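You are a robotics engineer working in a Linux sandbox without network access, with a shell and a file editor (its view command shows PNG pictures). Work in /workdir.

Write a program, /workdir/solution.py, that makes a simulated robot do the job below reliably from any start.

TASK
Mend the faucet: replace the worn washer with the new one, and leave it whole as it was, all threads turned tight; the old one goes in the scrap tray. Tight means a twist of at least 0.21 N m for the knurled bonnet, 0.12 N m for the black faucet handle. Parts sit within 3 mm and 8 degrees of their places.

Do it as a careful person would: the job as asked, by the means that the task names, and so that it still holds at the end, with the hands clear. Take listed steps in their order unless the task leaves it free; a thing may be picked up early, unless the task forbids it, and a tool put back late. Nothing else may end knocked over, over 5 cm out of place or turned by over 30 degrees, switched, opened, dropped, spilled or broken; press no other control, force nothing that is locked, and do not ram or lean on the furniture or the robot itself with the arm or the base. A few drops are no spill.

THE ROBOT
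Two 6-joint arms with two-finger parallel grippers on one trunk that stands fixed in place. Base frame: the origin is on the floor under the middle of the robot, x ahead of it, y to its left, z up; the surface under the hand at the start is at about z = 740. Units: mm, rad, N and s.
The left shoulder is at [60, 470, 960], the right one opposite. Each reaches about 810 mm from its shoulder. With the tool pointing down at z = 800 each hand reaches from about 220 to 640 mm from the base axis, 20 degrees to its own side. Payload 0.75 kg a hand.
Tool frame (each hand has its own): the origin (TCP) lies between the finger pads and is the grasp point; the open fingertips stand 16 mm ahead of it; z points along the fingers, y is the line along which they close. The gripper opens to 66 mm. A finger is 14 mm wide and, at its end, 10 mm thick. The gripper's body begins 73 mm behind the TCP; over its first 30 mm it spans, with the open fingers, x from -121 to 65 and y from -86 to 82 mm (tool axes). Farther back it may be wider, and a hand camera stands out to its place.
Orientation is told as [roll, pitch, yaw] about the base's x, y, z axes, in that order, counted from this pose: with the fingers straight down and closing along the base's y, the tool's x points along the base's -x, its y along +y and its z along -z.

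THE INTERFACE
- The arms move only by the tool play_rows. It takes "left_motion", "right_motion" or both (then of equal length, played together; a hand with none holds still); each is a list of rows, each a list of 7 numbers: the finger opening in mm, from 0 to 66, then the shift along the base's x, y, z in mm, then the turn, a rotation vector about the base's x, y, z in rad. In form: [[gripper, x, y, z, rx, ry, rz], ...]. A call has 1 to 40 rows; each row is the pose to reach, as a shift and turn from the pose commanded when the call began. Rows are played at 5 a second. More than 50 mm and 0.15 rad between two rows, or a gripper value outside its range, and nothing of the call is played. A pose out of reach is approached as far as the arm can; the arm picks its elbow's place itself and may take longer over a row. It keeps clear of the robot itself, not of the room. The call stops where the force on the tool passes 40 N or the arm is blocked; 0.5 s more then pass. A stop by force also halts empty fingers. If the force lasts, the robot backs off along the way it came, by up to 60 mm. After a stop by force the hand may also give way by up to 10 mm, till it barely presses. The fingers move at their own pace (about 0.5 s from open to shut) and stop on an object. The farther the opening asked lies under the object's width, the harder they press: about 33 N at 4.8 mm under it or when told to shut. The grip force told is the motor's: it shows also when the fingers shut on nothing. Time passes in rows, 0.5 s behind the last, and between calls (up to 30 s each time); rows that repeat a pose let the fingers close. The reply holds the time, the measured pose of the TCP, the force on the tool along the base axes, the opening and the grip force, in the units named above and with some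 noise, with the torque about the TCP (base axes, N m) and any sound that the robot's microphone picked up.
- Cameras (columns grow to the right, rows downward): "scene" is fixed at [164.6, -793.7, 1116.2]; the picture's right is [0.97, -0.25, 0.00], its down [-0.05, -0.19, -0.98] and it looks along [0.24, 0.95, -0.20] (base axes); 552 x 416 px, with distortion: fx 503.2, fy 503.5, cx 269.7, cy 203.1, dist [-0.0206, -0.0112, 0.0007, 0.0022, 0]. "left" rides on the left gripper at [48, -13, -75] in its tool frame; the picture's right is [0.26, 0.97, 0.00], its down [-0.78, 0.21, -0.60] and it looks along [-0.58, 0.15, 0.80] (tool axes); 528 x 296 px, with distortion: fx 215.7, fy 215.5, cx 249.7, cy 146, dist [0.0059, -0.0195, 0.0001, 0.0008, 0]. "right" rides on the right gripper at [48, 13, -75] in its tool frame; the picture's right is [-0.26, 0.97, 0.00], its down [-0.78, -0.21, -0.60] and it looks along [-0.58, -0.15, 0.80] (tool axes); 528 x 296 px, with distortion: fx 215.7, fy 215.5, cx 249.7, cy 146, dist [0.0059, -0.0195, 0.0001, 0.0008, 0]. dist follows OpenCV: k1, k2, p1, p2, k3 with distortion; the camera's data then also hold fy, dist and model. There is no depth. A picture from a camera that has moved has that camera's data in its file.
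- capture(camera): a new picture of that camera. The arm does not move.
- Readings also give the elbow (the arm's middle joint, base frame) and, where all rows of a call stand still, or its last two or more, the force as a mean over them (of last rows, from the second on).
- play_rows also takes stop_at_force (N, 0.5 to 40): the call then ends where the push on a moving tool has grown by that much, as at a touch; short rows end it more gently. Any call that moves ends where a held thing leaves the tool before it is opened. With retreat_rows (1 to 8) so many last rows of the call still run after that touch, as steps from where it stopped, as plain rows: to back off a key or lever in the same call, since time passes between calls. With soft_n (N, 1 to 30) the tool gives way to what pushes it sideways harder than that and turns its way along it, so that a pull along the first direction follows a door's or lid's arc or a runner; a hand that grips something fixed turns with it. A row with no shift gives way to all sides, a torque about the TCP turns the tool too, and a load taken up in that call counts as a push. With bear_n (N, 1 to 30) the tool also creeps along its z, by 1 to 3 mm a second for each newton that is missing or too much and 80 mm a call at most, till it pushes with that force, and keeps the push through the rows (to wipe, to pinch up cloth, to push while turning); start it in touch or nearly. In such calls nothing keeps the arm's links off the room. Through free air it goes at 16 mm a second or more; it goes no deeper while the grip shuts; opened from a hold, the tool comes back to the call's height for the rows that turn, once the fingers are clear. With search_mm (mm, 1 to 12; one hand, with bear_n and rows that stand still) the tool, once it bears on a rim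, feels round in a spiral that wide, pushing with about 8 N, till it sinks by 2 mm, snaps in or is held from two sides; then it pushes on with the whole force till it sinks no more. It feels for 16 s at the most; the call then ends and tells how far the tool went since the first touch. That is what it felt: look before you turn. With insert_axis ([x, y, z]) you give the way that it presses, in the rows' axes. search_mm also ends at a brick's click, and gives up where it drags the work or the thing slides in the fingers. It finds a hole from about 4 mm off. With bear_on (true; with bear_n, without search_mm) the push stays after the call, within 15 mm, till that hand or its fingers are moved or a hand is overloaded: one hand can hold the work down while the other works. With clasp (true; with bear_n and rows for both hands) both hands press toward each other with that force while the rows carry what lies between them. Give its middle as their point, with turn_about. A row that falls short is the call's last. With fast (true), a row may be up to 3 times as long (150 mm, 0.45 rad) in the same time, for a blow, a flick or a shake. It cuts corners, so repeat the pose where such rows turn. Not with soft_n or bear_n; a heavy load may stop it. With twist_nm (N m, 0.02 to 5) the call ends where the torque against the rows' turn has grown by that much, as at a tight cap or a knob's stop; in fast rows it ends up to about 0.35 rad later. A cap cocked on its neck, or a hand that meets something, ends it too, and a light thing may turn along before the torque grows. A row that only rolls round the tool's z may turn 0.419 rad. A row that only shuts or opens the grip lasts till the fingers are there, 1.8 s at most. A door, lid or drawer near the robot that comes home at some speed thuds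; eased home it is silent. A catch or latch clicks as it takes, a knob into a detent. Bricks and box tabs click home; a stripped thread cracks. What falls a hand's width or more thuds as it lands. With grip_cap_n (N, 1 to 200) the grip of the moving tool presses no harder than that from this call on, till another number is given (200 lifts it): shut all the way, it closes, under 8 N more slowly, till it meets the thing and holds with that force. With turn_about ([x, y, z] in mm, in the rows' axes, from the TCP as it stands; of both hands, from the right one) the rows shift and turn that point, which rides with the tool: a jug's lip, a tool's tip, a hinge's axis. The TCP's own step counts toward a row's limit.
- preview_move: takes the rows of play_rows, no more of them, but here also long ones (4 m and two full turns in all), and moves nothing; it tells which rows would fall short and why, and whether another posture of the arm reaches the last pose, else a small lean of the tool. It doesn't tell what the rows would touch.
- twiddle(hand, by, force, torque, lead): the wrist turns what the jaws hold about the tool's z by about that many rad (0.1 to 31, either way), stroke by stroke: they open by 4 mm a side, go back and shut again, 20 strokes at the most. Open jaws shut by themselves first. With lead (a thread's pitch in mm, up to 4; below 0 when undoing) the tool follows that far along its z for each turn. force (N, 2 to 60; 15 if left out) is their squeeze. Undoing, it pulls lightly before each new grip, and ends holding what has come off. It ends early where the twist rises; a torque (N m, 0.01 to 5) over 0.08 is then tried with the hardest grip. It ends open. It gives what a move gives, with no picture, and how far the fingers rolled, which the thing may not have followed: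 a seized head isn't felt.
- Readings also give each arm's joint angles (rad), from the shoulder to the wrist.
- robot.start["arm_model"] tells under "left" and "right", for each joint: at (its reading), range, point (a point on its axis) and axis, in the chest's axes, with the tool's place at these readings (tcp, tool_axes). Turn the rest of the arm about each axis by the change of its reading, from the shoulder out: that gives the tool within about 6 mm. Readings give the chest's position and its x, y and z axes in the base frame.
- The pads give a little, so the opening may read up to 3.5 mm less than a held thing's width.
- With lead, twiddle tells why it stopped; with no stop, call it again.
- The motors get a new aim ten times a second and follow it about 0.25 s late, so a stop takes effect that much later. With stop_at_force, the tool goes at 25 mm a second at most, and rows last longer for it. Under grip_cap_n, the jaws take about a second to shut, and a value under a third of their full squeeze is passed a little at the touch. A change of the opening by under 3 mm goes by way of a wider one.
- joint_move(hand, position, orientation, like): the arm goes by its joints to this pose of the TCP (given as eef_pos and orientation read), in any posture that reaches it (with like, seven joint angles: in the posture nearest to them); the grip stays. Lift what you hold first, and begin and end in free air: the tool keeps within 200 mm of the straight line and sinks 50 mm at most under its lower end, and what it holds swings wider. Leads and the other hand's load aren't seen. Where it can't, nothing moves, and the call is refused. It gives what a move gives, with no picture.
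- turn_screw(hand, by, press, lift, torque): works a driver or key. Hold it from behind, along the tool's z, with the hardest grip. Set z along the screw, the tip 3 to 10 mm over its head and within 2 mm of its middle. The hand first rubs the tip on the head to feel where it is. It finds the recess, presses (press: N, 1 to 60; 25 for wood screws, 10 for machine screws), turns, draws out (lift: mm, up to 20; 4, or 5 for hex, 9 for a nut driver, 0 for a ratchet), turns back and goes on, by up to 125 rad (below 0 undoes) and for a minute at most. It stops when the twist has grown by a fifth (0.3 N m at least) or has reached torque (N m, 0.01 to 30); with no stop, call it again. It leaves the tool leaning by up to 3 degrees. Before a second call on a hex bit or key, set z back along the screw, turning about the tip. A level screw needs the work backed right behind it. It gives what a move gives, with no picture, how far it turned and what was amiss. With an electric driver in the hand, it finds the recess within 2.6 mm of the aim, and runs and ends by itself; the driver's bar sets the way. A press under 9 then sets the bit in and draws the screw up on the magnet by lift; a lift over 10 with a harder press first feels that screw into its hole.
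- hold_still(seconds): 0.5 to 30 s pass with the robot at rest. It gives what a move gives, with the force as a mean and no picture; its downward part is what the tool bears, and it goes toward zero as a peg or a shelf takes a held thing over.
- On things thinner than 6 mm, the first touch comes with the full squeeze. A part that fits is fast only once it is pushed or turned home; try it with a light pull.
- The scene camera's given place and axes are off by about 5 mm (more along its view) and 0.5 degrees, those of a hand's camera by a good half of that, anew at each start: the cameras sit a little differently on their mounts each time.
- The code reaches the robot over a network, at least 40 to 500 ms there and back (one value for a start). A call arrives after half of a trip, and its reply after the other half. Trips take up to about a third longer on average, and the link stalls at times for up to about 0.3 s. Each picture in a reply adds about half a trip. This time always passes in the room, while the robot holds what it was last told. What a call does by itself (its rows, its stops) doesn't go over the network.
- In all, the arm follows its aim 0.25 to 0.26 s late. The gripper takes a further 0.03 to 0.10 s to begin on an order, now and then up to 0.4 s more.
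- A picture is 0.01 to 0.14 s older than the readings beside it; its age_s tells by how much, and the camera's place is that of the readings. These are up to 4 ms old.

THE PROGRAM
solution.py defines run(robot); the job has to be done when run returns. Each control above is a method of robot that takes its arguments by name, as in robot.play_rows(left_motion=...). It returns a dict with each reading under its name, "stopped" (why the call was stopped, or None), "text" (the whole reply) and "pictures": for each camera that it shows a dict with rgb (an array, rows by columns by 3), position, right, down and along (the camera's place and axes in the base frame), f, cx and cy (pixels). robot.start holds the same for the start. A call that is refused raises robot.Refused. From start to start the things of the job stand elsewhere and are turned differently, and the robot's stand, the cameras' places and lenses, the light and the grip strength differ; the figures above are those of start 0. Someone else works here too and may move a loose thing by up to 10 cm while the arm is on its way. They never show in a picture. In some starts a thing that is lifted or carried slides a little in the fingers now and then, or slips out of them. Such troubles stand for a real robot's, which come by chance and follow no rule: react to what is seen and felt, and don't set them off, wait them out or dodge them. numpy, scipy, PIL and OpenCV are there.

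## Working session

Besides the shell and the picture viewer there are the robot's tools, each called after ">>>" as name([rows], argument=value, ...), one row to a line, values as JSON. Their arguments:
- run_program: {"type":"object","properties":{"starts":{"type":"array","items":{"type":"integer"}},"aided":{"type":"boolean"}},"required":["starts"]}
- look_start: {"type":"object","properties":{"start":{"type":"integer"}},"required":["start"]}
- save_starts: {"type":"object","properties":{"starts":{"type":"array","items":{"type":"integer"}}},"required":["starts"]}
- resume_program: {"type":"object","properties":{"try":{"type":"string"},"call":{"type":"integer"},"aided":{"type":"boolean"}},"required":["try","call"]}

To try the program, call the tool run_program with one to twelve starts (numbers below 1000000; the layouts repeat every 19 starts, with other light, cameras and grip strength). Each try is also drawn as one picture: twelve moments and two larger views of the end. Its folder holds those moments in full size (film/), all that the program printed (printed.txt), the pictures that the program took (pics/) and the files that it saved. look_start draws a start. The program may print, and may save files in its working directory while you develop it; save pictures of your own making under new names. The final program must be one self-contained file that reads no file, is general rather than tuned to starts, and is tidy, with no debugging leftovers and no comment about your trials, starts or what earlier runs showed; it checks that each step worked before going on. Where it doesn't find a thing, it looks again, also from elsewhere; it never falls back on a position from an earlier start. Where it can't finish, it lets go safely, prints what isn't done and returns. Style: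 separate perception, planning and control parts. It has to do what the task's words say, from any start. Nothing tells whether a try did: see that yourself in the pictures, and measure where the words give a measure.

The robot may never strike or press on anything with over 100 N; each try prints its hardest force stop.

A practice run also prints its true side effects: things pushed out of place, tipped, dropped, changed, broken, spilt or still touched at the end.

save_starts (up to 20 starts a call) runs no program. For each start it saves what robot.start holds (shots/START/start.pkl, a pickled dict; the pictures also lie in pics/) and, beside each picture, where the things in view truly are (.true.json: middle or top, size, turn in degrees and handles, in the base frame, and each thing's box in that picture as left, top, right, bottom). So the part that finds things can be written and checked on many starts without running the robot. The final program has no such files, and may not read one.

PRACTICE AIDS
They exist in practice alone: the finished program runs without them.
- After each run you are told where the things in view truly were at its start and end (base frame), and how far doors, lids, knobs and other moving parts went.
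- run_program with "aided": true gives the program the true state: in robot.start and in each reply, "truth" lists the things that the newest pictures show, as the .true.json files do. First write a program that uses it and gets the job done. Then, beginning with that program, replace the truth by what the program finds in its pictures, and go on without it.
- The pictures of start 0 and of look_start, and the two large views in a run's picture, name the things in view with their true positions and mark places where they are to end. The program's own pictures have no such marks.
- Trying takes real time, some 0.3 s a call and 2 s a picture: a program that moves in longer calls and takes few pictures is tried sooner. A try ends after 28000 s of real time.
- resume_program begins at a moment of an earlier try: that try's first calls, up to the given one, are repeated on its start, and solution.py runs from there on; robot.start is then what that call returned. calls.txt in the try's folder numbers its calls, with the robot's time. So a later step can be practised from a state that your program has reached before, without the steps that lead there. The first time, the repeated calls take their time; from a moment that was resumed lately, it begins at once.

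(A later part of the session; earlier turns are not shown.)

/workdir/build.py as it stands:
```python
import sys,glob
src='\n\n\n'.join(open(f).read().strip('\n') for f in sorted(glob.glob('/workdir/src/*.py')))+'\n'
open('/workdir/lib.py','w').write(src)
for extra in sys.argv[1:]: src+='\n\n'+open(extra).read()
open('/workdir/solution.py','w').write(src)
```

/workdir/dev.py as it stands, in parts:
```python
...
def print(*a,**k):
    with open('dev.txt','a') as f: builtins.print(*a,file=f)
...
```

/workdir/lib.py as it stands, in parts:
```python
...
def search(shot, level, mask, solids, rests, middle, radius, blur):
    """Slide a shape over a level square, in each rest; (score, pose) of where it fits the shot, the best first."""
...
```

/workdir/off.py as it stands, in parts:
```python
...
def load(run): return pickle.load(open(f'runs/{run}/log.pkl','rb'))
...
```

```bash
cd /workdir && cat off.py | head -40; cat lc.py; grep -n -i -E "sink|slip_over|jiggle|trouble|held|height_over" runs/032_start222/dev.txt | cut -c1-200 | head -80
```

```text
import pickle, json, numpy as np, cv2, time, os
from PIL import Image
import lib
from lib import *
np.set_printoptions(linewidth=200,suppress=True,precision=2)
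def rd_pose(d,h):
    r,p,y=d[h+'_orientation']; return Pose(d[h+'_eef_pos'],turn(y*Z)@turn(p*Y)@turn(r*X)@TOOL_DOWN)
def mk_arm(s,h): return Arm(s['arm_model'][h],Pose(s['chest position'],np.array(s['chest axes']).T),picture_pose(s['pictures'][h]))
def load(run): return pickle.load(open(f'runs/{run}/log.pkl','rb'))
def shots_of(log,h,arm,bodies=()):
    out=[];last=None
    for i,(n,kw,d) in enumerate(log):
        if 'left_eef_pos' in d: last=d
        if h in d['pictures']:
            q=arm.solve(rd_pose(last,h),np.array(last[h+'_joint angles'])[Arm.JOINTS])
            s=Shot(d['pictures'][h],bodies,arm,q,last[h+'_gripper_width']); s.i=i; s.truth={t['name']:t for t in d.get('truth') or []}; s.opening=last[h+'_gripper_width']; s.pic=d['pictures'][h]; out.append(s)
    return out
def draw(shot,bodies=None,sc=2,crop=None,label=None,gamma=.7):
    im=cv2.resize((255*shot.rgb**gamma).astype(np.uint8),None,fx=sc,fy=sc,interpolation=cv2.INTER_CUBIC)
    for b in (shot.bodies if bodies is None else bodies):
        if not any(s.look is not None for s in b.solids): continue
        P,n,l=shot.outline(b); u=shot.pixels(shot.relation(b).out(P))
        for p in u[shot.inside(u)]: cv2.circle(im,tuple(int(x) for x in ((p+.5)*sc-.5).round()),1,(0,255,0),-1)
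    if crop: im=np.ascontiguousarray(im[crop[1]*sc:crop[3]*sc,crop[0]*sc:crop[2]*sc])
    cv2.putText(im,str(label if label is not None else getattr(shot,'i','')),(3,14),0,.5,(255,255,0))
    return im
def sheet(ims,cols=3,out='v/m.png'):
    h=max(i.shape[0] for i in ims); w=max(i.shape[1] for i in ims); W=np.zeros((h*((len(ims)+cols-1)//cols),w*cols,3),np.uint8)
    for k,i in enumerate(ims): W[h*(k//cols):h*(k//cols)+i.shape[0],w*(k%cols):w*(k%cols)+i.shape[1]]=i
    Image.fromarray(W).save(out)
import sys; from off import *
log=load(sys.argv[1]); a,b=int(sys.argv[2]),int(sys.argv[3]); h=sys.argv[4] if len(sys.argv)>4 else 'right'
for n,kw,d in log:
    if a<=d['n']<=b and h+'_eef_pos' in d:
        m=kw.get(h+'_motion'); s=''
        if m: s='%d rows last %s'%(len(m),np.array(m[-1]))
        elif n=='joint_move': s=str(np.array(kw['position']))
        print(d['n'],n[:5],s,'|',np.array(d[h+'_eef_pos']),np.array(d[h+'_orientation']),'w',d[h+'_gripper_width'],'F',np.array(d[h+'_wrist_force']),'tz %.2f'%d[h+'_torque'][2],(d.get('stopped') or '')[:40])
27: #66 spot_held(handle <[ -0.   0. -33.] t[-0.1  0. ]>) -> held<[  0.8   0.  -32. ] t[0.5 0.2]> sup 0.78
30: #69 spot_held(handle <[  0.8   0.  -32. ] t[0.5 0.2]>) -> held<[  0.8  -0.1 -32. ] t[0.5 0. ]> sup 0.78
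32: #76 sink(right <[ 355.7 -146.6  765.7] t[-0.  -0.5]>) -> 11.01 at<[ 357.1 -143.5  776.7] t[0.5 0.1]> w26.2 f33 F[2.3, 2.3, -2.3]
48: #106 spot_held(bonnet <[0.  0.  7.2] t[-0.2  0. ]>) -> held<[-0.  -0.2 12. ] t[0.8 0.7]> sup 0.78
51: #110 spot_held(bonnet <[-0.  -0.2 12. ] t[0.8 0.7]>) -> held<[ 0.1 -0.4 11.8] t[0.6 0.1]> sup 0.78
53: #118 sink(right <[ 436.8 -216.2  751.3] t[-0.4  0.5]>) -> 9.73 at<[ 439.1 -214.8  761.2] t[0.1 0.8]> w28.5 f33 F[-1.4, -1.0, -3.6]
61: #134 spot_held(worn washer <[-0.1  0.  13. ] t[0.3 0. ]>) -> held<[-0.1 -0.1 12.9] t[0.4 0. ]> sup 0.30
64: #135 plan_drop(held<[-0.1 -0.1 12.9] t[0.4 0. ]>) -> <[335.7  -7.3 770.7] t[0. 0.]> 
65: #135 plan_drop(held<[-0.1 -0.1 12.9] t[0.4 0. ]>) -> <[335.7  -7.3 770.7] t[0. 0.]> 
66: #137 spot_held(worn washer <[-0.1 -0.1 12.9] t[0.4 0. ]>) -> held<[-0.1 -0.2 13. ] t[ 0.1 -0.1]> sup 0.30
68: #142 sink(right <[335.7  -7.3 770.7] t[0. 0.]>) -> -1.26 at<[335.5  -8.3 769.5] t[-0.  -0.1]> w18.8 f33 F[-3.3, -7.4, -1.1]
85:  #178 sink(left <[437.5 130.  756.3] t[0. 0.]>) -> 12.83 at<[439.2 130.4 769.2] t[ 0.5 -0.1]> w43.0 f0 F[7.6, -6.0, 3.3]
86:  #182 spot_held(new washer <[ 1.  0. 12.] t[-0.6  0. ]>) -> held<[-0.6  0.3 11.6] t[-1.6  0. ]> sup 0.42
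92:   #186 spot_held(new washer <[-0.6  0.3 11.6] t[-1.6  0. ]>) -> held<[-0.5  0.3 11.4] t[-2.  -0.1]> sup 0.42
94:   #193 sink(left <[271.7  88.3 746.1] t[2.  0.2]>) -> 10.30 at<[271.8  86.7 756.4] t[ 2.1 -0.2]> w18.6 f31 F[2.2, -1.9, -1.3]
102:  #207 sink(right <[271.7  88.9 756.3] t[5.7 0. ]>) -> 0.05 at<[271.6  88.9 756.4] t[6.1 0.2]> w42.6 f0 F[-3.7, -12.0, -0.3]
103:  #211 spot_held(new washer <[ 0.5  0.  14.2] t[-6.1  0. ]>) -> held<[ 0.4 -0.3 14.1] t[-6.7  0. ]> sup 0.46
104: #211 plan_insertion(new washer held<[ 0.4 -0.3 14.1] t[-6.7  0. ]>) -> 0.81 
106: #211 plan_insertion(new washer held<[ 0.4 -0.3 14.1] t[-6.7  0. ]>) -> 0.81 
107: #213 spot_held(new washer <[ 0.4 -0.3 14.1] t[-6.7  0. ]>) -> held<[ 0.6 -0.2 13.7] t[-7.3  0.1]> sup 0.46
108: #214 slip_over(0.81)
109:  #216 spot_held(new washer <[ 0.6 -0.2 13.7] t[-7.3  0.1]>) -> held<[ 0.6 -0.2 13.6] t[-7.4  0.1]> sup 0.46
110:  #231 sink(right <[445.7 -63.2 866.4] t[5.  5.4]> 5) -> 2.73 at<[446.5 -62.7 869.2] t[5.4 5.8]> w18.9 f33 F[0.9, -0.4, -0.7]
113: #238 height_over_seat(new washer <[446.6 -62.5 739.8] t[0. 0.]>) -> -0.43 sup 0.69
123:  #246 sink(right <[ 443.5 -222.4  756.8] t[0. 0.]>) -> -0.18 at<[ 443.3 -222.5  756.6] t[-0.2  0. ]> w52.1 f0 F[-2.1, -1.6, -1.2]
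124:  #250 spot_held(bonnet <[-0.   0.   9.5] t[0.1 0. ]>) -> held<[ 2.6 -0.2  6.7] t[0.2 0.6]> sup 0.28
125: #250 plan_insertion(bonnet held<[ 2.6 -0.2  6.7] t[0.2 0.6]>) -> 0.81 
127: #250 plan_insertion(bonnet held<[ 2.6 -0.2  6.7] t[0.2 0.6]>) -> 0.81 
128: #252 spot_held(bonnet <[ 2.6 -0.2  6.7] t[0.2 0.6]>) -> held<[ 2.7 -0.2  6.5] t[0.2 0.9]> sup 0.28
129: #253 slip_over(0.81)
130:  #255 spot_held(bonnet <[ 2.7 -0.2  6.5] t[0.2 0.9]>) -> held<[ 2.5 -0.2  6.7] t[0.3 1. ]> sup 0.28
131:  #262 sink(right <[448.3 -60.6 861. ] t[-1.   0.5]> 5) -> 38.07 at<[449.  -60.2 900.5] t[-0.6  0.8]> w28.3 f31 F[6.3, 6.8, -1.2]
132:  #263 jiggle(right <[448.3 -60.6 894.1] t[-1.   0.5]>) -> None at<[448.  -60.6 897. ] t[-0.9  0.5]> w28.3 f31 F[-6.5, -7.1, -4.1]
133:  #269 sink(right <[448.3 -60.6 861. ] t[-1.   0.5]> 5) -> 34.27 at<[449.1 -59.6 896.8] t[-0.8  0.6]> w28.3 f31 F[-0.5, -0.3, -4.0]
134:  #270 jiggle(right <[448.3 -60.6 890.3] t[-1.   0.5]>) -> None at<[447.9 -59.7 893. ] t[-0.9  0.7]> w28.3 f31 F[-4.4, -4.3, -3.5]
135:  #277 sink(right <[448.3 -60.6 861. ] t[-1.   0.5]> 5) -> 28.35 at<[448.4 -59.8 890.1] t[-0.7  0.7]> w28.3 f30 F[3.8, 3.6, -2.4]
136:  #278 jiggle(right <[448.3 -60.6 884.4] t[-1.   0.5]>) -> None at<[447.2 -60.  886.7] t[-0.9  0.6]> w28.3 f31 F[1.9, 2.8, -0.9]
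137:  #289 sink(right <[448.3 -60.6 861. ] t[-1.   0.5]> 5) -> 19.84 at<[448.9 -60.5 881.6] t[-0.6  0.6]> w28.3 f31 F[6.1, 7.9, -2.2]
138:  #291 spot_held(bonnet <[ 2.5 -0.2  6.7] t[0.3 1. ]>) -> held<[ 2.5 -0.2  6.7] t[0.4 1. ]> sup 0.28
139:  #298 sink(right <[448.2 -60.6 861. ] t[-1.   0.4]> 5) -> 37.86 at<[449.3 -60.4 899.3] t[-0.6  0.5]> w28.3 f31 F[-1.5, -1.8, -4.9]
140:  #299 jiggle(right <[448.2 -60.6 893.9] t[-1.   0.4]>) -> None at<[448.6 -58.8 898.1] t[-0.7  0.8]> w28.3 f31 F[9.6, 10.1, 1.9]
141:  #310 sink(right <[448.2 -60.6 861. ] t[-1.   0.4]> 5) -> 21.96 at<[448.7 -60.5 886.1] t[-0.8  0.5]> w28.3 f30 F[-2.2, -3.4, -3.0]
142:  #311 jiggle(right <[448.2 -60.6 878. ] t[-1.   0.4]>) -> None at<[448.7 -59.5 879.9] t[-0.6  0.6]> w28.3 f31 F[13.9, 12.9, 1.2]
143:  #316 sink(right <[448.2 -60.6 861. ] t[-1.   0.4]> 5) -> 19.67 at<[449.2 -60.8 882.8] t[-0.8  0.4]> w28.3 f31 F[2.0, 0.9, -1.6]
144:  #317 jiggle(right <[448.2 -60.6 875.7] t[-1.   0.4]>) -> None at<[448.9 -59.8 880.5] t[-0.5  0.7]> w28.3 f31 F[-5.9, -7.0, -4.1]
145:  #322 sink(right <[448.2 -60.6 861. ] t[-1.   0.4]> 5) -> 20.77 at<[448.8 -60.4 884.5] t[-0.8  0.4]> w28.3 f31 F[-6.8, -7.9, -4.3]
146:  #324 spot_held(bonnet <[ 2.5 -0.2  6.7] t[0.4 1. ]>) -> held<[ 2.5 -0.2  6.8] t[0.4 0.9]> sup 0.28
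147:  #338 sink(right <[449.7 -60.6 861.1] t[-1.   0.3]> 5) -> 19.72 at<[449.4 -60.  880.4] t[-0.8  0.5]> w28.3 f31 F[9.5, 10.1, 0.6]
148:  #339 jiggle(right <[449.7 -60.6 875.8] t[-1.   0.3]>) -> None at<[448.8 -60.6 876.4] t[-0.9  0.4]> w28.3 f31 F[-6.0, -6.9, -3.6]
149:  #348 sink(right <[449.7 -60.6 861.1] t[-1.   0.3]> 5) -> 3.32 at<[448.7 -60.4 864.1] t[-0.8  0.4]> w28.3 f31 F[14.5, 15.3, 2.6]
166: #391 height_over_seat(bonnet <[446.6 -62.5 739.8] t[0. 0.]>) -> -0.68 sup 0.76
176:  #399 sink(right <[ 362.2 -149.2  774.8] t[0. 0.]>) -> -0.03 at<[ 364.2 -146.9  774.8] t[0.2 0.2]> w51.0 f0 F[3.9, 4.0, -3.4]
177:  #403 spot_held(handle <[  1.1   0.  -31.9] t[-0.1  0. ]>) -> held<[  2.8   0.2 -33.9] t[0.9 1.7]> sup 0.25
178: #403 plan_insertion(handle held<[  2.8   0.2 -33.9] t[0.9 1.7]>) -> -0.79 
180: #403 plan_insertion(handle held<[  2.8   0.2 -33.9] t[0.9 1.7]>) -> -0.79 
181: #405 spot_held(handle <[  2.8   0.2 -33.9] t[0.9 1.7]>) -> held<[  2.8   0.2 -34.1] t[0.9 1.7]> sup 0.25
182: #406 slip_over(-0.79)
183:  #408 spot_held(handle <[  2.8   0.2 -34.1] t[0.9 1.7]>) -> held<[  2.8   0.3 -34.1] t[0.8 1.7]> sup 0.25
185:  #421 sink(right <[448.7 -63.6 915.4] t[0.6 1.8]> 5) -> 3.72 at<[447.9 -63.2 919.3] t[0.9 2. ]> w26.2 f32 F[-3.9, -3.2, -5.2]
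202: #465 height_over_seat(handle <[446.6 -62.5 739.8] t[0. 0.]>) -> 0.54 sup 0.82
```

```bash
cd /workdir && cat x6.py; grep -n -i -E "height_over|is_scrapped|holds_scrap|trouble" runs/032_start224/dev.txt | cut -c1-200 | head -20
```

```text
_run=run; _persist=persist; BENCH=[None]
def persist(b,step,*things):
    BENCH[0]=b; v=_persist(b,step,*things); ck(b,step.__name__+''.join('_'+t.name for t in things)); return v
for n in 'back_off is_on_stem lay_aside'.split(): setattr(Bench,n,traced(getattr(Bench,n)))
_hp=hover_pose
def hover_pose(part,g):
    if sys._getframe(1).f_code.co_name=='hover': print(' '*DEPTH[0]+'#%d grasp lean %.2f'%(ROBOT[0].n,np.pi-g.tilt))
    return _hp(part,g)
def run(robot):
    r=Log(robot)
    try: _run(r)
    except Exception: oops()
    r.save(); ck(BENCH[0],'end')
    builtins.print(' | '.join(l.strip() for l in open('dev.txt') if l.startswith(('Trouble','Not done','The faucet')))[:500])
69:#140 is_scrapped()
71:#142  is_scrapped -> True 
94: #195 height_over_seat(new washer <[ 504.7 -113.9  741.7] t[-0.  0.]>) -> -0.11 sup 0.73
129: #281 height_over_seat(bonnet <[ 504.7 -113.9  741.7] t[-0.  0.]>) -> 0.37 sup 0.78
164: #347 height_over_seat(handle <[ 504.7 -113.9  741.7] t[-0.  0.]>) -> -1.81 sup 0.69
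```

```bash
cd /workdir && for r in runs/032_* runs/031_*; do echo -n "$(basename $r): "; grep -E "spot_held\((bonnet|handle)" $r/dev.txt | sed -E 's/.*spot_held\((.).*-> held<\[ *([-0-9.]+) .*sup (.*)/\1 \2 \3;/' | tr '\n' ' '; echo; done | cut -c1-260; grep -n "sup" dev.py | head; grep -n -A32 "^def spot_held" src/40_finding.py
```

```text
032_start196: h -0.1 0.89; h 0.4 0.89; b 11.4 0.89; b 11.3 0.89; b 1.1 0.22; b 1.3 0.22; b 1.4 0.22; h 0.4 0.16; h 0.6 0.16; h 0.3 0.16; 
032_start202: h -8.2 0.23; h -8.3 0.23; h -8.3 0.23; h -8.6 0.23; b 0.5 0.23; b 0.1 0.23; b -0.4 0.25; b 0.2 0.25; b -0.1 0.25; h 1.2 0.18; h 1.3 0.18; h 1.2 0.18; 
032_start206: h 0.6 0.70; h 0.4 0.70; h 0.6 0.70; b -0.7 0.70; b -0.6 0.70; b -0.4 0.23; b -0.2 0.23; b -0.4 0.23; h 1.5 0.19; h 2. 0.19; h 1.9 0.19; 
032_start209: h 1.1 0.34; h 1.6 0.34; b -0.2 0.34; b -0.1 0.34; b 0.5 0.14; b 0.5 0.14; b 0.3 0.14; h -0.1 0.25; h 0.2 0.25; h -0. 0.25; 
032_start215: h 0.8 0.35; h 1.5 0.35; b 1.5 0.35; b 1.5 0.35; b 0.1 0.20; b 0.4 0.20; b 0.3 0.20; h 2.1 0.13; h 2.3 0.13; h 2.3 0.13; 
032_start218: h 0.7 0.84; h 0.9 0.84; h 1.2 0.84; b -0.5 0.84; b -0.5 0.84; b 1.6 0.28; b 2.2 0.28; b 2. 0.28; h 0.4 0.15; h 0.5 0.15; h 0.4 0.15; 
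032_start221: h 3.2 0.17; b 1.6 0.17; b 1.6 0.17; b 1.4 0.28; b 1.5 0.28; b 1.3 0.28; h 2.5 0.13; h 2.6 0.13; h 2.5 0.13; 
032_start222: h 0.8 0.78; h 0.8 0.78; b -0. 0.78; b 0.1 0.78; b 2.6 0.28; b 2.7 0.28; b 2.5 0.28; b 2.5 0.28; b 2.5 0.28; h 2.8 0.25; h 2.8 0.25; h 2.8 0.25; 
032_start224: h 1.1 0.26; h 1.5 0.26; b 0.5 0.26; b 0.6 0.26; b 0.2 0.21; b 0.4 0.21; b 0.6 0.21; h -0.1 0.26; h 0.1 0.26; h -0.1 0.26; 
032_start225: h 1.6 0.60; b 0.3 0.60; b 0.4 0.60; b 0.4 0.60; b 0.5 0.60; b 0.5 0.60; b 0.7 0.60; b 0.8 0.30; b 1. 0.30; b 0.8 0.30; h 0.6 0.16; h 0.6 0.16; h 0.5 0.16; 
032_start227: h 0.8 0.19; h 0.9 0.19; h 1. 0.19; h 1.4 0.19; b 0.5 0.19; b 0.8 0.19; b 0.6 0.21; b 1. 0.21; b 1.1 0.21; h 0.5 0.17; h 0.8 0.17; h 0.6 0.17; 
032_start228: h 1.2 0.96; h 1.8 0.96; b -0. 0.96; b 0. 0.96; b 0.1 0.96; b 0.4 0.96; b 0.4 0.22; b 0.5 0.22; b 0.2 0.22; h 1.1 0.24; h 1.2 0.24; h 1.1 0.24; 
031_start190: h 1.4 0.93; h 1.4 0.93; h 1.5 0.93; h 1.4 0.93; b -0.7 0.93; b -0.7 0.93; b 2.9 0.23; b 3. 0.23; b 2.9 0.23; h 1.9 0.20; h 2.2 0.20; h 1.8 0.20; 
031_start191: h 0.6 0.35; h 0.6 0.35; b -0.1 0.35; b -0.1 0.35; b -0.1 0.35; b -0.1 0.35; b -0.4 0.15; b -0.1 0.15; b 0.2 0.15; h 1.1 0.24; h 0.9 0.24; h 0.6 0.24; 
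031_start192: h 0.7 0.45; h 0.8 0.45; b 0.3 0.45; b 0.6 0.45; b 0.7 0.45; b 1.1 0.19; b 1.3 0.19; b 1.1 0.19; h -0.6 0.18; h -0.3 0.18; h -0.3 0.18; 
031_start193: h 0.9 0.66; h 0.8 0.66; h 1.3 0.66; b -0.1 0.66; b -0.1 0.66; b -0.4 0.19; b -0.1 0.19; b -0. 0.19; h 0.9 0.24; h 1.5 0.24; h 1.5 0.24; 
031_start194: h 0.9 0.27; h 1.2 0.27; b 0.4 0.27; b 0.5 0.27; b 0.8 0.17; b 1.3 0.17; b 1.2 0.17; h 0.2 0.20; h 0.7 0.20; h 1. 0.20; 
031_start195: h 0.9 0.66; h 1.1 0.66; h 1.1 0.66; h 1.1 0.66; h 1.3 0.66; b 0.4 0.66; b 0.3 0.66; b 0.3 0.66; b -1.2 0.25; b -1.2 0.25; b -1.3 0.25; h 1.1 0.20; h 1. 0.20; h 0.8 0.20; 
031_start196: h 0. 0.61; h 0.2 0.61; h 0. 0.61; h 0.2 0.61; h 0.4 0.61; b -0. 0.61; b 0.3 0.61; b 0.7 0.20; b 0.8 0.20; b 1. 0.20; h 1.2 0.18; h 1.8 0.18; h 1.5 0.18; 
031_start197: h 0.9 0.24; h 1.2 0.24; h 1.3 0.24; h 1.7 0.24; b -0.3 0.24; b -0.2 0.24; b -0.3 0.26; b -0.1 0.26; b -0.3 0.26; h 0.7 0.19; h 1.1 0.19; h 1.3 0.19; 
031_start198: h 1. 0.19; h 1.3 0.19; h 1.4 0.19; b 1.1 0.19; b 1.2 0.19; b -1.5 0.22; b -1.5 0.22; b -1.7 0.22; h 2.2 0.31; h 1.7 0.31; h 1.6 0.31; h 1.5 0.31; 
031_start202: h 1.8 0.23; h 2.1 0.23; h 2.7 0.23; b 1.1 0.23; b 1. 0.23; b 0.9 0.23; b 0.5 0.23; b 1.5 0.18; b 2. 0.18; b 1.7 0.18; h 1.9 0.18; h 1.9 0.18; h 1.8 0.18; 
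031_start206: h 1.8 0.25; b -0.3 0.25; b -0.3 0.25; b -0.4 0.25; b -0.4 0.25; b -0.5 0.25; b -0.4 0.25; b -0.3 0.24; b -0. 0.24; b -0.2 0.24; h 2.4 0.21; h 2.8 0.21; h 2.6 0.21; h 2.6 0.21; h 2.6 0.21; h 2.6 0.21; h 2.6 0.21; h 2.7 0.21; h 2.7 0.21; h 2.6 0.21
031_start208: h 1.7 0.25; h 2.1 0.25; b 0.9 0.25; b 1.2 0.25; b 0.6 0.26; b 0.8 0.26; b 0.7 0.26; h 1.3 0.13; h 1.3 0.13; h 1. 0.13; h 1.1 0.13; 
2:np.set_printoptions(linewidth=200,suppress=True,precision=2)
84:_support=Fit.support
85:def _sup(s,b):
86:    LAST['u']=_support(s,b); return LAST['u']
87:Fit.support=_sup
89:Bench.calibrate=traced(Bench.calibrate,lambda v,b,h:'%s %s %s sup %.2f'%(b.room.faucet.pose.p,np.degrees(h.arm.errors[:6]),h.arm.errors[6:9],LAST['u']))
114:spot_held=traced(spot_held,lambda v,*a:'sup %.2f'%LAST['u'],False)
115:height_over_seat=traced(height_over_seat,lambda v,*a:'sup %.2f'%LAST['u'],False)
132:def spot_held(shot, part, guess):
133-    """How a part sits in the fingers, which centre it but let it slide and pivot; None if it is not seen there."""
134-    def fitted(pose, spread, head_start=0):
135-        body = Body(part.solids, pose, spread, held=True)
136-        Fit([body]).add(shot, body)
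137-        return shot.evidence(body) + head_start, body
138-
139-    def slid(cant, pivot):
140-        body = Body(part.solids, guess.nudged(np.r_[0, 0, 0, cant, pivot, 0]), held=True)
141-        scores = slide(shot, field, body, shifts, [shot.fingers])[0] - (shifts ** 2).sum(1) / 16000 - pivot ** 2 / 20
142-        return scores.max(), body.pose.shifted(shifts[scores.argmax()])
143-
144-    field = gradients([brightness(shot.smooth), 0.7 * greyness(shot.smooth)], 1.0, shot.mask([]))
145-    shifts = np.array([(x, 0, z) for x in np.arange(-10, 10.1, 0.5) for z in range(-10, 19)])
146-    trials = [fitted(guess, (1, 0.6, 1, 0.015, 0.02, 0), head_start=7)]
147-    for cant in (0, 0.03, -0.03):
148-        moved = sorted((slid(cant, pivot) for pivot in np.arange(-0.5, 0.5, 1.2 / max(part.foot, 17))), key=score_of)
149-        trials += [fitted(pose, (2, 1, 2, 0.02, 0.05, 0)) for _, pose in moved[-6:]]
150-        body = max(trials, key=score_of)[1]
151-        found, count = shot.support(body)
152-        if found > 0.6 * count:
153-            break
154-    return body if found > 0.45 * count else None
155-
156-
157-def height_over_seat(shot, part, faucet):
158-    """How far a part on the stem is above its seat; None if it is not seen there."""
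159-    stand = Body(STAND, faucet, (1, 1, 1, 0, 0, 0))
160-    body = Body(part.solids, faucet @ part.seated, (1, 1, 4, 0, 0, 0))
161-    shot.bodies = [stand, body, shot.fingers]
162-    fit = Fit([stand, body])
163-    fit.add(shot, stand)
164-    fit.add(shot, body, brightness)
```

```bash
cd /workdir && ls runs | sed 's/_start.*//' | sort | uniq -c | tr '\n' ' '; echo; ls runs/032_start196; grep -n -E "lift_off|rise|comes_free|Trouble" runs/032_start196/dev.txt | cut -c1-200 | head -20; python lc.py 032_start196 112 122 | cut -c1-220
```

```text
      1 002       2 003       1 004       1 005       3 006       2 007       1 008       1 009       1 010       8 011       6 012       1 013       6 014       2 015      12 016       1 017      12 018      12 019      12 020      12 021      12 022      12 023      12 027      12 028      12 029      12 030      12 031      12 032 
calls.txt
ck_end.pkl
ck_find_faucet.pkl
ck_find_new_washer.pkl
ck_find_scrap_tray.pkl
ck_finish.pkl
ck_install_bonnet.pkl
ck_install_handle.pkl
ck_install_new_washer.pkl
ck_remove_bonnet.pkl
ck_remove_handle.pkl
ck_scrap_worn_washer.pkl
dev.txt
film
film.png
log.pkl
pics
printed.txt
solution.py
25: #64 comes_free() -> True at<[ 501.  -111.2  934.6] t[0.1 0.2]> w26.4 f33 F[11.5, 9.0, 2.7]
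47: #117 comes_free() -> True at<[ 501.1 -110.7  882.1] t[0.  0.7]> w27.8 f33 F[12.8, 9.8, 1.4]
50:Trouble: the bonnet has slipped out of the fingers.
63: #147 comes_free() -> True at<[ 490.4 -113.   877.6] t[-1.6 -1.3]> w26.0 f33 F[8.5, 8.0, -0.3]
76: #175 comes_free() -> True at<[ 500.5 -111.   880.9] t[-0.3 -0.6]> w19.0 f33 F[-5.1, -4.2, -3.0]
112 play_ 14 rows last [42.3   0.    0.    0.    0.1   0.27 -5.49] | [ 500.3 -109.4  865.7] [-0.02  0.02 -2.07] w 42.5 F [-1.6 -1.9 -1.1] tz 0.04 
113 play_ 4 rows last [42.3  -0.05 -0.06  1.57  0.    0.    0.  ] | [ 500.8 -108.7  865.7] [-0.02  0.03 -2.07] w 42.5 F [ 4.3  4.3 -1.2] tz 0.01 
114 play_ 2 rows last [0. 0. 0. 0. 0. 0. 0.] | [ 499.8 -108.8  865.6] [-0.02  0.02 -2.07] w 27.8 F [4.8 3.6 1.2] tz 0.00 
115 play_ 19 rows last [ 0.    0.    0.    0.   -0.1  -0.27  5.49] | [ 499.8 -108.8  866.2] [-0.03  0.01 -2.86] w 27.8 F [18.7 14.6  3.5] tz -0.04 
116 play_ 6 rows last [ 0.   -0.38  0.06  8.48  0.   -0.   -0.01] | [ 500.6 -108.5  876.2] [-0.04  0.01 -2.86] w 27.8 F [ 5.9  4.8 -1. ] tz -0.01 
117 play_ 5 rows last [ 0.   -0.14 -0.1   6.    0.    0.    0.  ] | [ 501.  -108.4  883.8] [-0.03  0.01 -2.86] w 27.8 F [12.8  9.8  1.4] tz 0.02 
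118 play_ 12 rows last [ 0.   -0.   -0.57 53.63  0.   -0.    0.  ] | [ 501.2 -108.6  907. ] [-0.02 -0.02 -2.86] w 6.9 F [-6.2 -6.  -4.6] tz 0.03 stopped in row 11 (right hand): the forc
119 joint [ 502.78 -107.    922.89] | [ 501.3 -108.6  907. ] [-0.02 -0.02 -2.86] w 6.9 F [7.2 6.3 0.1] tz 0.02 
120 play_ 2 rows last [42.3  0.   0.   0.   0.   0.   0. ] | [ 501.3 -108.6  907. ] [-0.02 -0.02 -2.86] w 42.2 F [6.5 5.3 0.2] tz 0.00 
121 play_ 7 rows last [42.3   0.    0.    0.   -0.    0.1  -2.75] | [ 500.4 -109.   906. ] [0.03 0.01 0.68] w 42.2 F [ 4.7  3.8 -0.1] tz 0.02 
122 play_ 6 rows last [42.3  -1.07 -0.63 12.56 -0.    0.    0.01] | [ 500.6 -108.6  925.3] [0.03 0.01 0.68] w 42.2 F [4.4 3.9 1.5] tz 0.05 
```

```bash
cd /workdir && cat > t89.py <<'E'
import sys,glob,re,pickle,numpy as np,os
np.set_printoptions(linewidth=220,suppress=True,precision=1)
for r in sorted(glob.glob('runs/0[23][0-9]_start*')):
    if not os.path.exists(r+'/log.pkl') or not os.path.exists(r+'/dev.txt'): continue
    if int(r[5:8])<27: continue
    ns=[(int(m.group(1)),float(m.group(2))) for l in open(r+'/dev.txt') if (m:=re.search(r'#(\d+) comes_free\(\) -> True.* w([\d.]+) ',l))]
    try: log=pickle.load(open(r+'/log.pkl','rb'))
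    except Exception: continue
    by={d['n']:(n,kw,d) for n,kw,d in log}
    for n,w in ns:
        if 27<w<30 and n+1 in by:
            nm,kw,d=by[n+1]
            h='right' if 'right_motion' in kw else 'left'
            m=kw.get(h+'_motion')
            if not m: continue
            m=np.array(m); z=m[:-1,3]; dz=np.diff(z)
            print(r[5:],n+1,'rows',len(m),'mindz %.1f at %d'%(dz.min(),dz.argmin()+2),'lat %.1f'%np.abs(np.diff(m[:-1,1:3],axis=0)).max(),'w',d[h+'_gripper_width'],(d.get('stopped') or '')[:60])
E
OMP_NUM_THREADS=1 timeout 500 python t89.py
```

```text
027_start119 107 rows 13 mindz 0.0 at 11 lat 0.2 w 28.4 
027_start131 106 rows 13 mindz 0.0 at 11 lat 0.2 w 28.2 
027_start132 105 rows 13 mindz -10.0 at 7 lat 0.8 w 28.5 
027_start133 116 rows 12 mindz -11.0 at 6 lat 1.0 w 28.1 
027_start134 121 rows 13 mindz 0.0 at 11 lat 0.6 w 28.1 
027_start135 109 rows 14 mindz 0.0 at 12 lat 0.2 w 28.4 
027_start136 109 rows 13 mindz 0.0 at 11 lat 0.2 w 27.5 
027_start137 121 rows 13 mindz 0.0 at 11 lat 0.2 w 28.4 
027_start138 106 rows 13 mindz 0.0 at 11 lat 0.2 w 28.4 
027_start139 114 rows 13 mindz -8.2 at 7 lat 0.7 w 27.7 
027_start140 111 rows 13 mindz 0.0 at 11 lat 0.2 w 28.4 
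027_start141 123 rows 13 mindz -10.2 at 7 lat 0.8 w 27.8 
028_start133 107 rows 12 mindz -8.6 at 5 lat 1.0 w 28.3 
028_start140 111 rows 13 mindz 0.0 at 11 lat 0.2 w 28.4 
028_start141 117 rows 13 mindz -12.4 at 7 lat 0.9 w 27.9 
028_start148 120 rows 12 mindz -12.1 at 5 lat 1.1 w 27.7 
028_start149 111 rows 10 mindz -10.7 at 6 lat 0.8 w 28.4 
028_start150 115 rows 13 mindz 0.0 at 11 lat 0.2 w 28.3 
028_start151 124 rows 13 mindz -10.5 at 7 lat 0.8 w 28.6 
028_start153 101 rows 13 mindz 0.0 at 11 lat 0.2 w 27.6 
028_start154 113 rows 13 mindz 0.0 at 11 lat 0.2 w 28.3 
028_start155 108 rows 13 mindz 0.0 at 11 lat 0.2 w 27.8 
028_start160 117 rows 13 mindz -11.6 at 8 lat 0.7 w 27.9 
028_start179 130 rows 13 mindz -12.1 at 8 lat 0.8 w 27.7 
029_start156 114 rows 13 mindz 0.0 at 11 lat 0.2 w 27.9 
029_start157 110 rows 13 mindz 0.0 at 11 lat 0.2 w 28.4 
029_start158 112 rows 13 mindz -12.4 at 7 lat 0.9 w 28.1 
029_start161 112 rows 13 mindz -9.9 at 7 lat 0.8 w 28.7 
029_start164 130 rows 11 mindz 0.0 at 9 lat 0.3 w 28.6 
029_start165 111 rows 13 mindz -9.7 at 10 lat 0.4 w 28.7 
029_start168 127 rows 12 mindz -8.8 at 6 lat 0.9 w 28.4 
029_start169 110 rows 13 mindz 0.0 at 11 lat 0.2 w 28.2 
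029_start172 121 rows 13 mindz 0.0 at 11 lat 0.3 w 27.7 
029_start174 110 rows 13 mindz 0.0 at 11 lat 0.2 w 27.7 
030_start157 112 rows 13 mindz 0.0 at 11 lat 0.2 w 28.7 
030_start158 115 rows 13 mindz -11.0 at 7 lat 0.8 w 27.8 
030_start161 108 rows 13 mindz -9.0 at 7 lat 0.7 w 28.2 
030_start164 137 rows 11 mindz 0.0 at 9 lat 0.3 w 28.2 
030_start165 102 rows 13 mindz -8.4 at 9 lat 0.5 w 28.4 
030_start168 126 rows 12 mindz -10.1 at 9 lat 0.7 w 28.4 
030_start169 106 rows 13 mindz 0.0 at 11 lat 0.2 w 28.1 
030_start172 126 rows 12 mindz 0.0 at 10 lat 0.3 w 27.6 
030_start180 101 rows 12 mindz -10.7 at 7 lat 0.7 w 0.0 stopped in row 11 (right hand): the held thing left the tool
030_start180 128 rows 13 mindz -10.5 at 8 lat 0.7 w 28.2 
030_start181 105 rows 13 mindz -10.8 at 7 lat 0.7 w 28.4 
030_start183 134 rows 10 mindz 0.0 at 8 lat 0.3 w 28.1 
030_start185 113 rows 13 mindz 0.0 at 11 lat 0.5 w 28.5 
031_start190 111 rows 11 mindz -11.3 at 5 lat 1.1 w 27.9 
031_start191 106 rows 13 mindz 0.0 at 11 lat 0.2 w 27.7 
031_start192 103 rows 13 mindz 0.0 at 11 lat 0.2 w 28.5 
031_start193 112 rows 12 mindz 0.0 at 10 lat 0.3 w 27.6 
031_start194 109 rows 13 mindz 0.0 at 11 lat 0.2 w 27.7 
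031_start195 115 rows 13 mindz 0.0 at 11 lat 0.5 w 28.2 
031_start196 113 rows 12 mindz -11.2 at 7 lat 0.7 w 27.8 
031_start197 119 rows 12 mindz 0.0 at 10 lat 0.8 w 28.3 
031_start198 106 rows 13 mindz -9.3 at 8 lat 0.6 w 28.2 
031_start202 127 rows 11 mindz 0.0 at 9 lat 0.3 w 28.2 
031_start206 108 rows 12 mindz -7.7 at 8 lat 0.7 w 28.6 
031_start208 119 rows 13 mindz -12.1 at 6 lat 1.0 w 28.6 
032_start196 118 rows 12 mindz -11.9 at 7 lat 0.7 w 6.9 stopped in row 11 (right hand): the force on the tool passed
032_start202 135 rows 11 mindz 0.0 at 9 lat 0.3 w 28.1 
032_start206 109 rows 11 mindz -11.9 at 8 lat 0.7 w 28.5 
032_start209 135 rows 11 mindz -11.0 at 5 lat 1.0 w 28.5 
032_start215 111 rows 13 mindz -8.6 at 7 lat 0.7 w 27.8 
032_start218 130 rows 13 mindz -10.1 at 8 lat 0.6 w 28.5 
032_start221 133 rows 11 mindz 0.0 at 9 lat 0.3 w 28.0 
032_start222 105 rows 13 mindz -10.6 at 9 lat 0.5 w 28.4 
032_start224 107 rows 12 mindz -8.8 at 6 lat 0.9 w 27.9 
032_start225 105 rows 12 mindz -8.0 at 9 lat 0.6 w 28.2 
032_start227 110 rows 13 mindz -8.7 at 7 lat 0.8 w 28.3 
032_start228 106 rows 13 mindz -11.3 at 6 lat 1.0 w 28.1 
```

```bash
cd /workdir && python build.py && grep -c -E "pickle|open\(|truth|dev\.txt" solution.py; md5sum solution.py; cp solution.py final_a.txt
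```

```text
0
3278fbec8bbd9a0f2fed8e8acb299daa  solution.py
```

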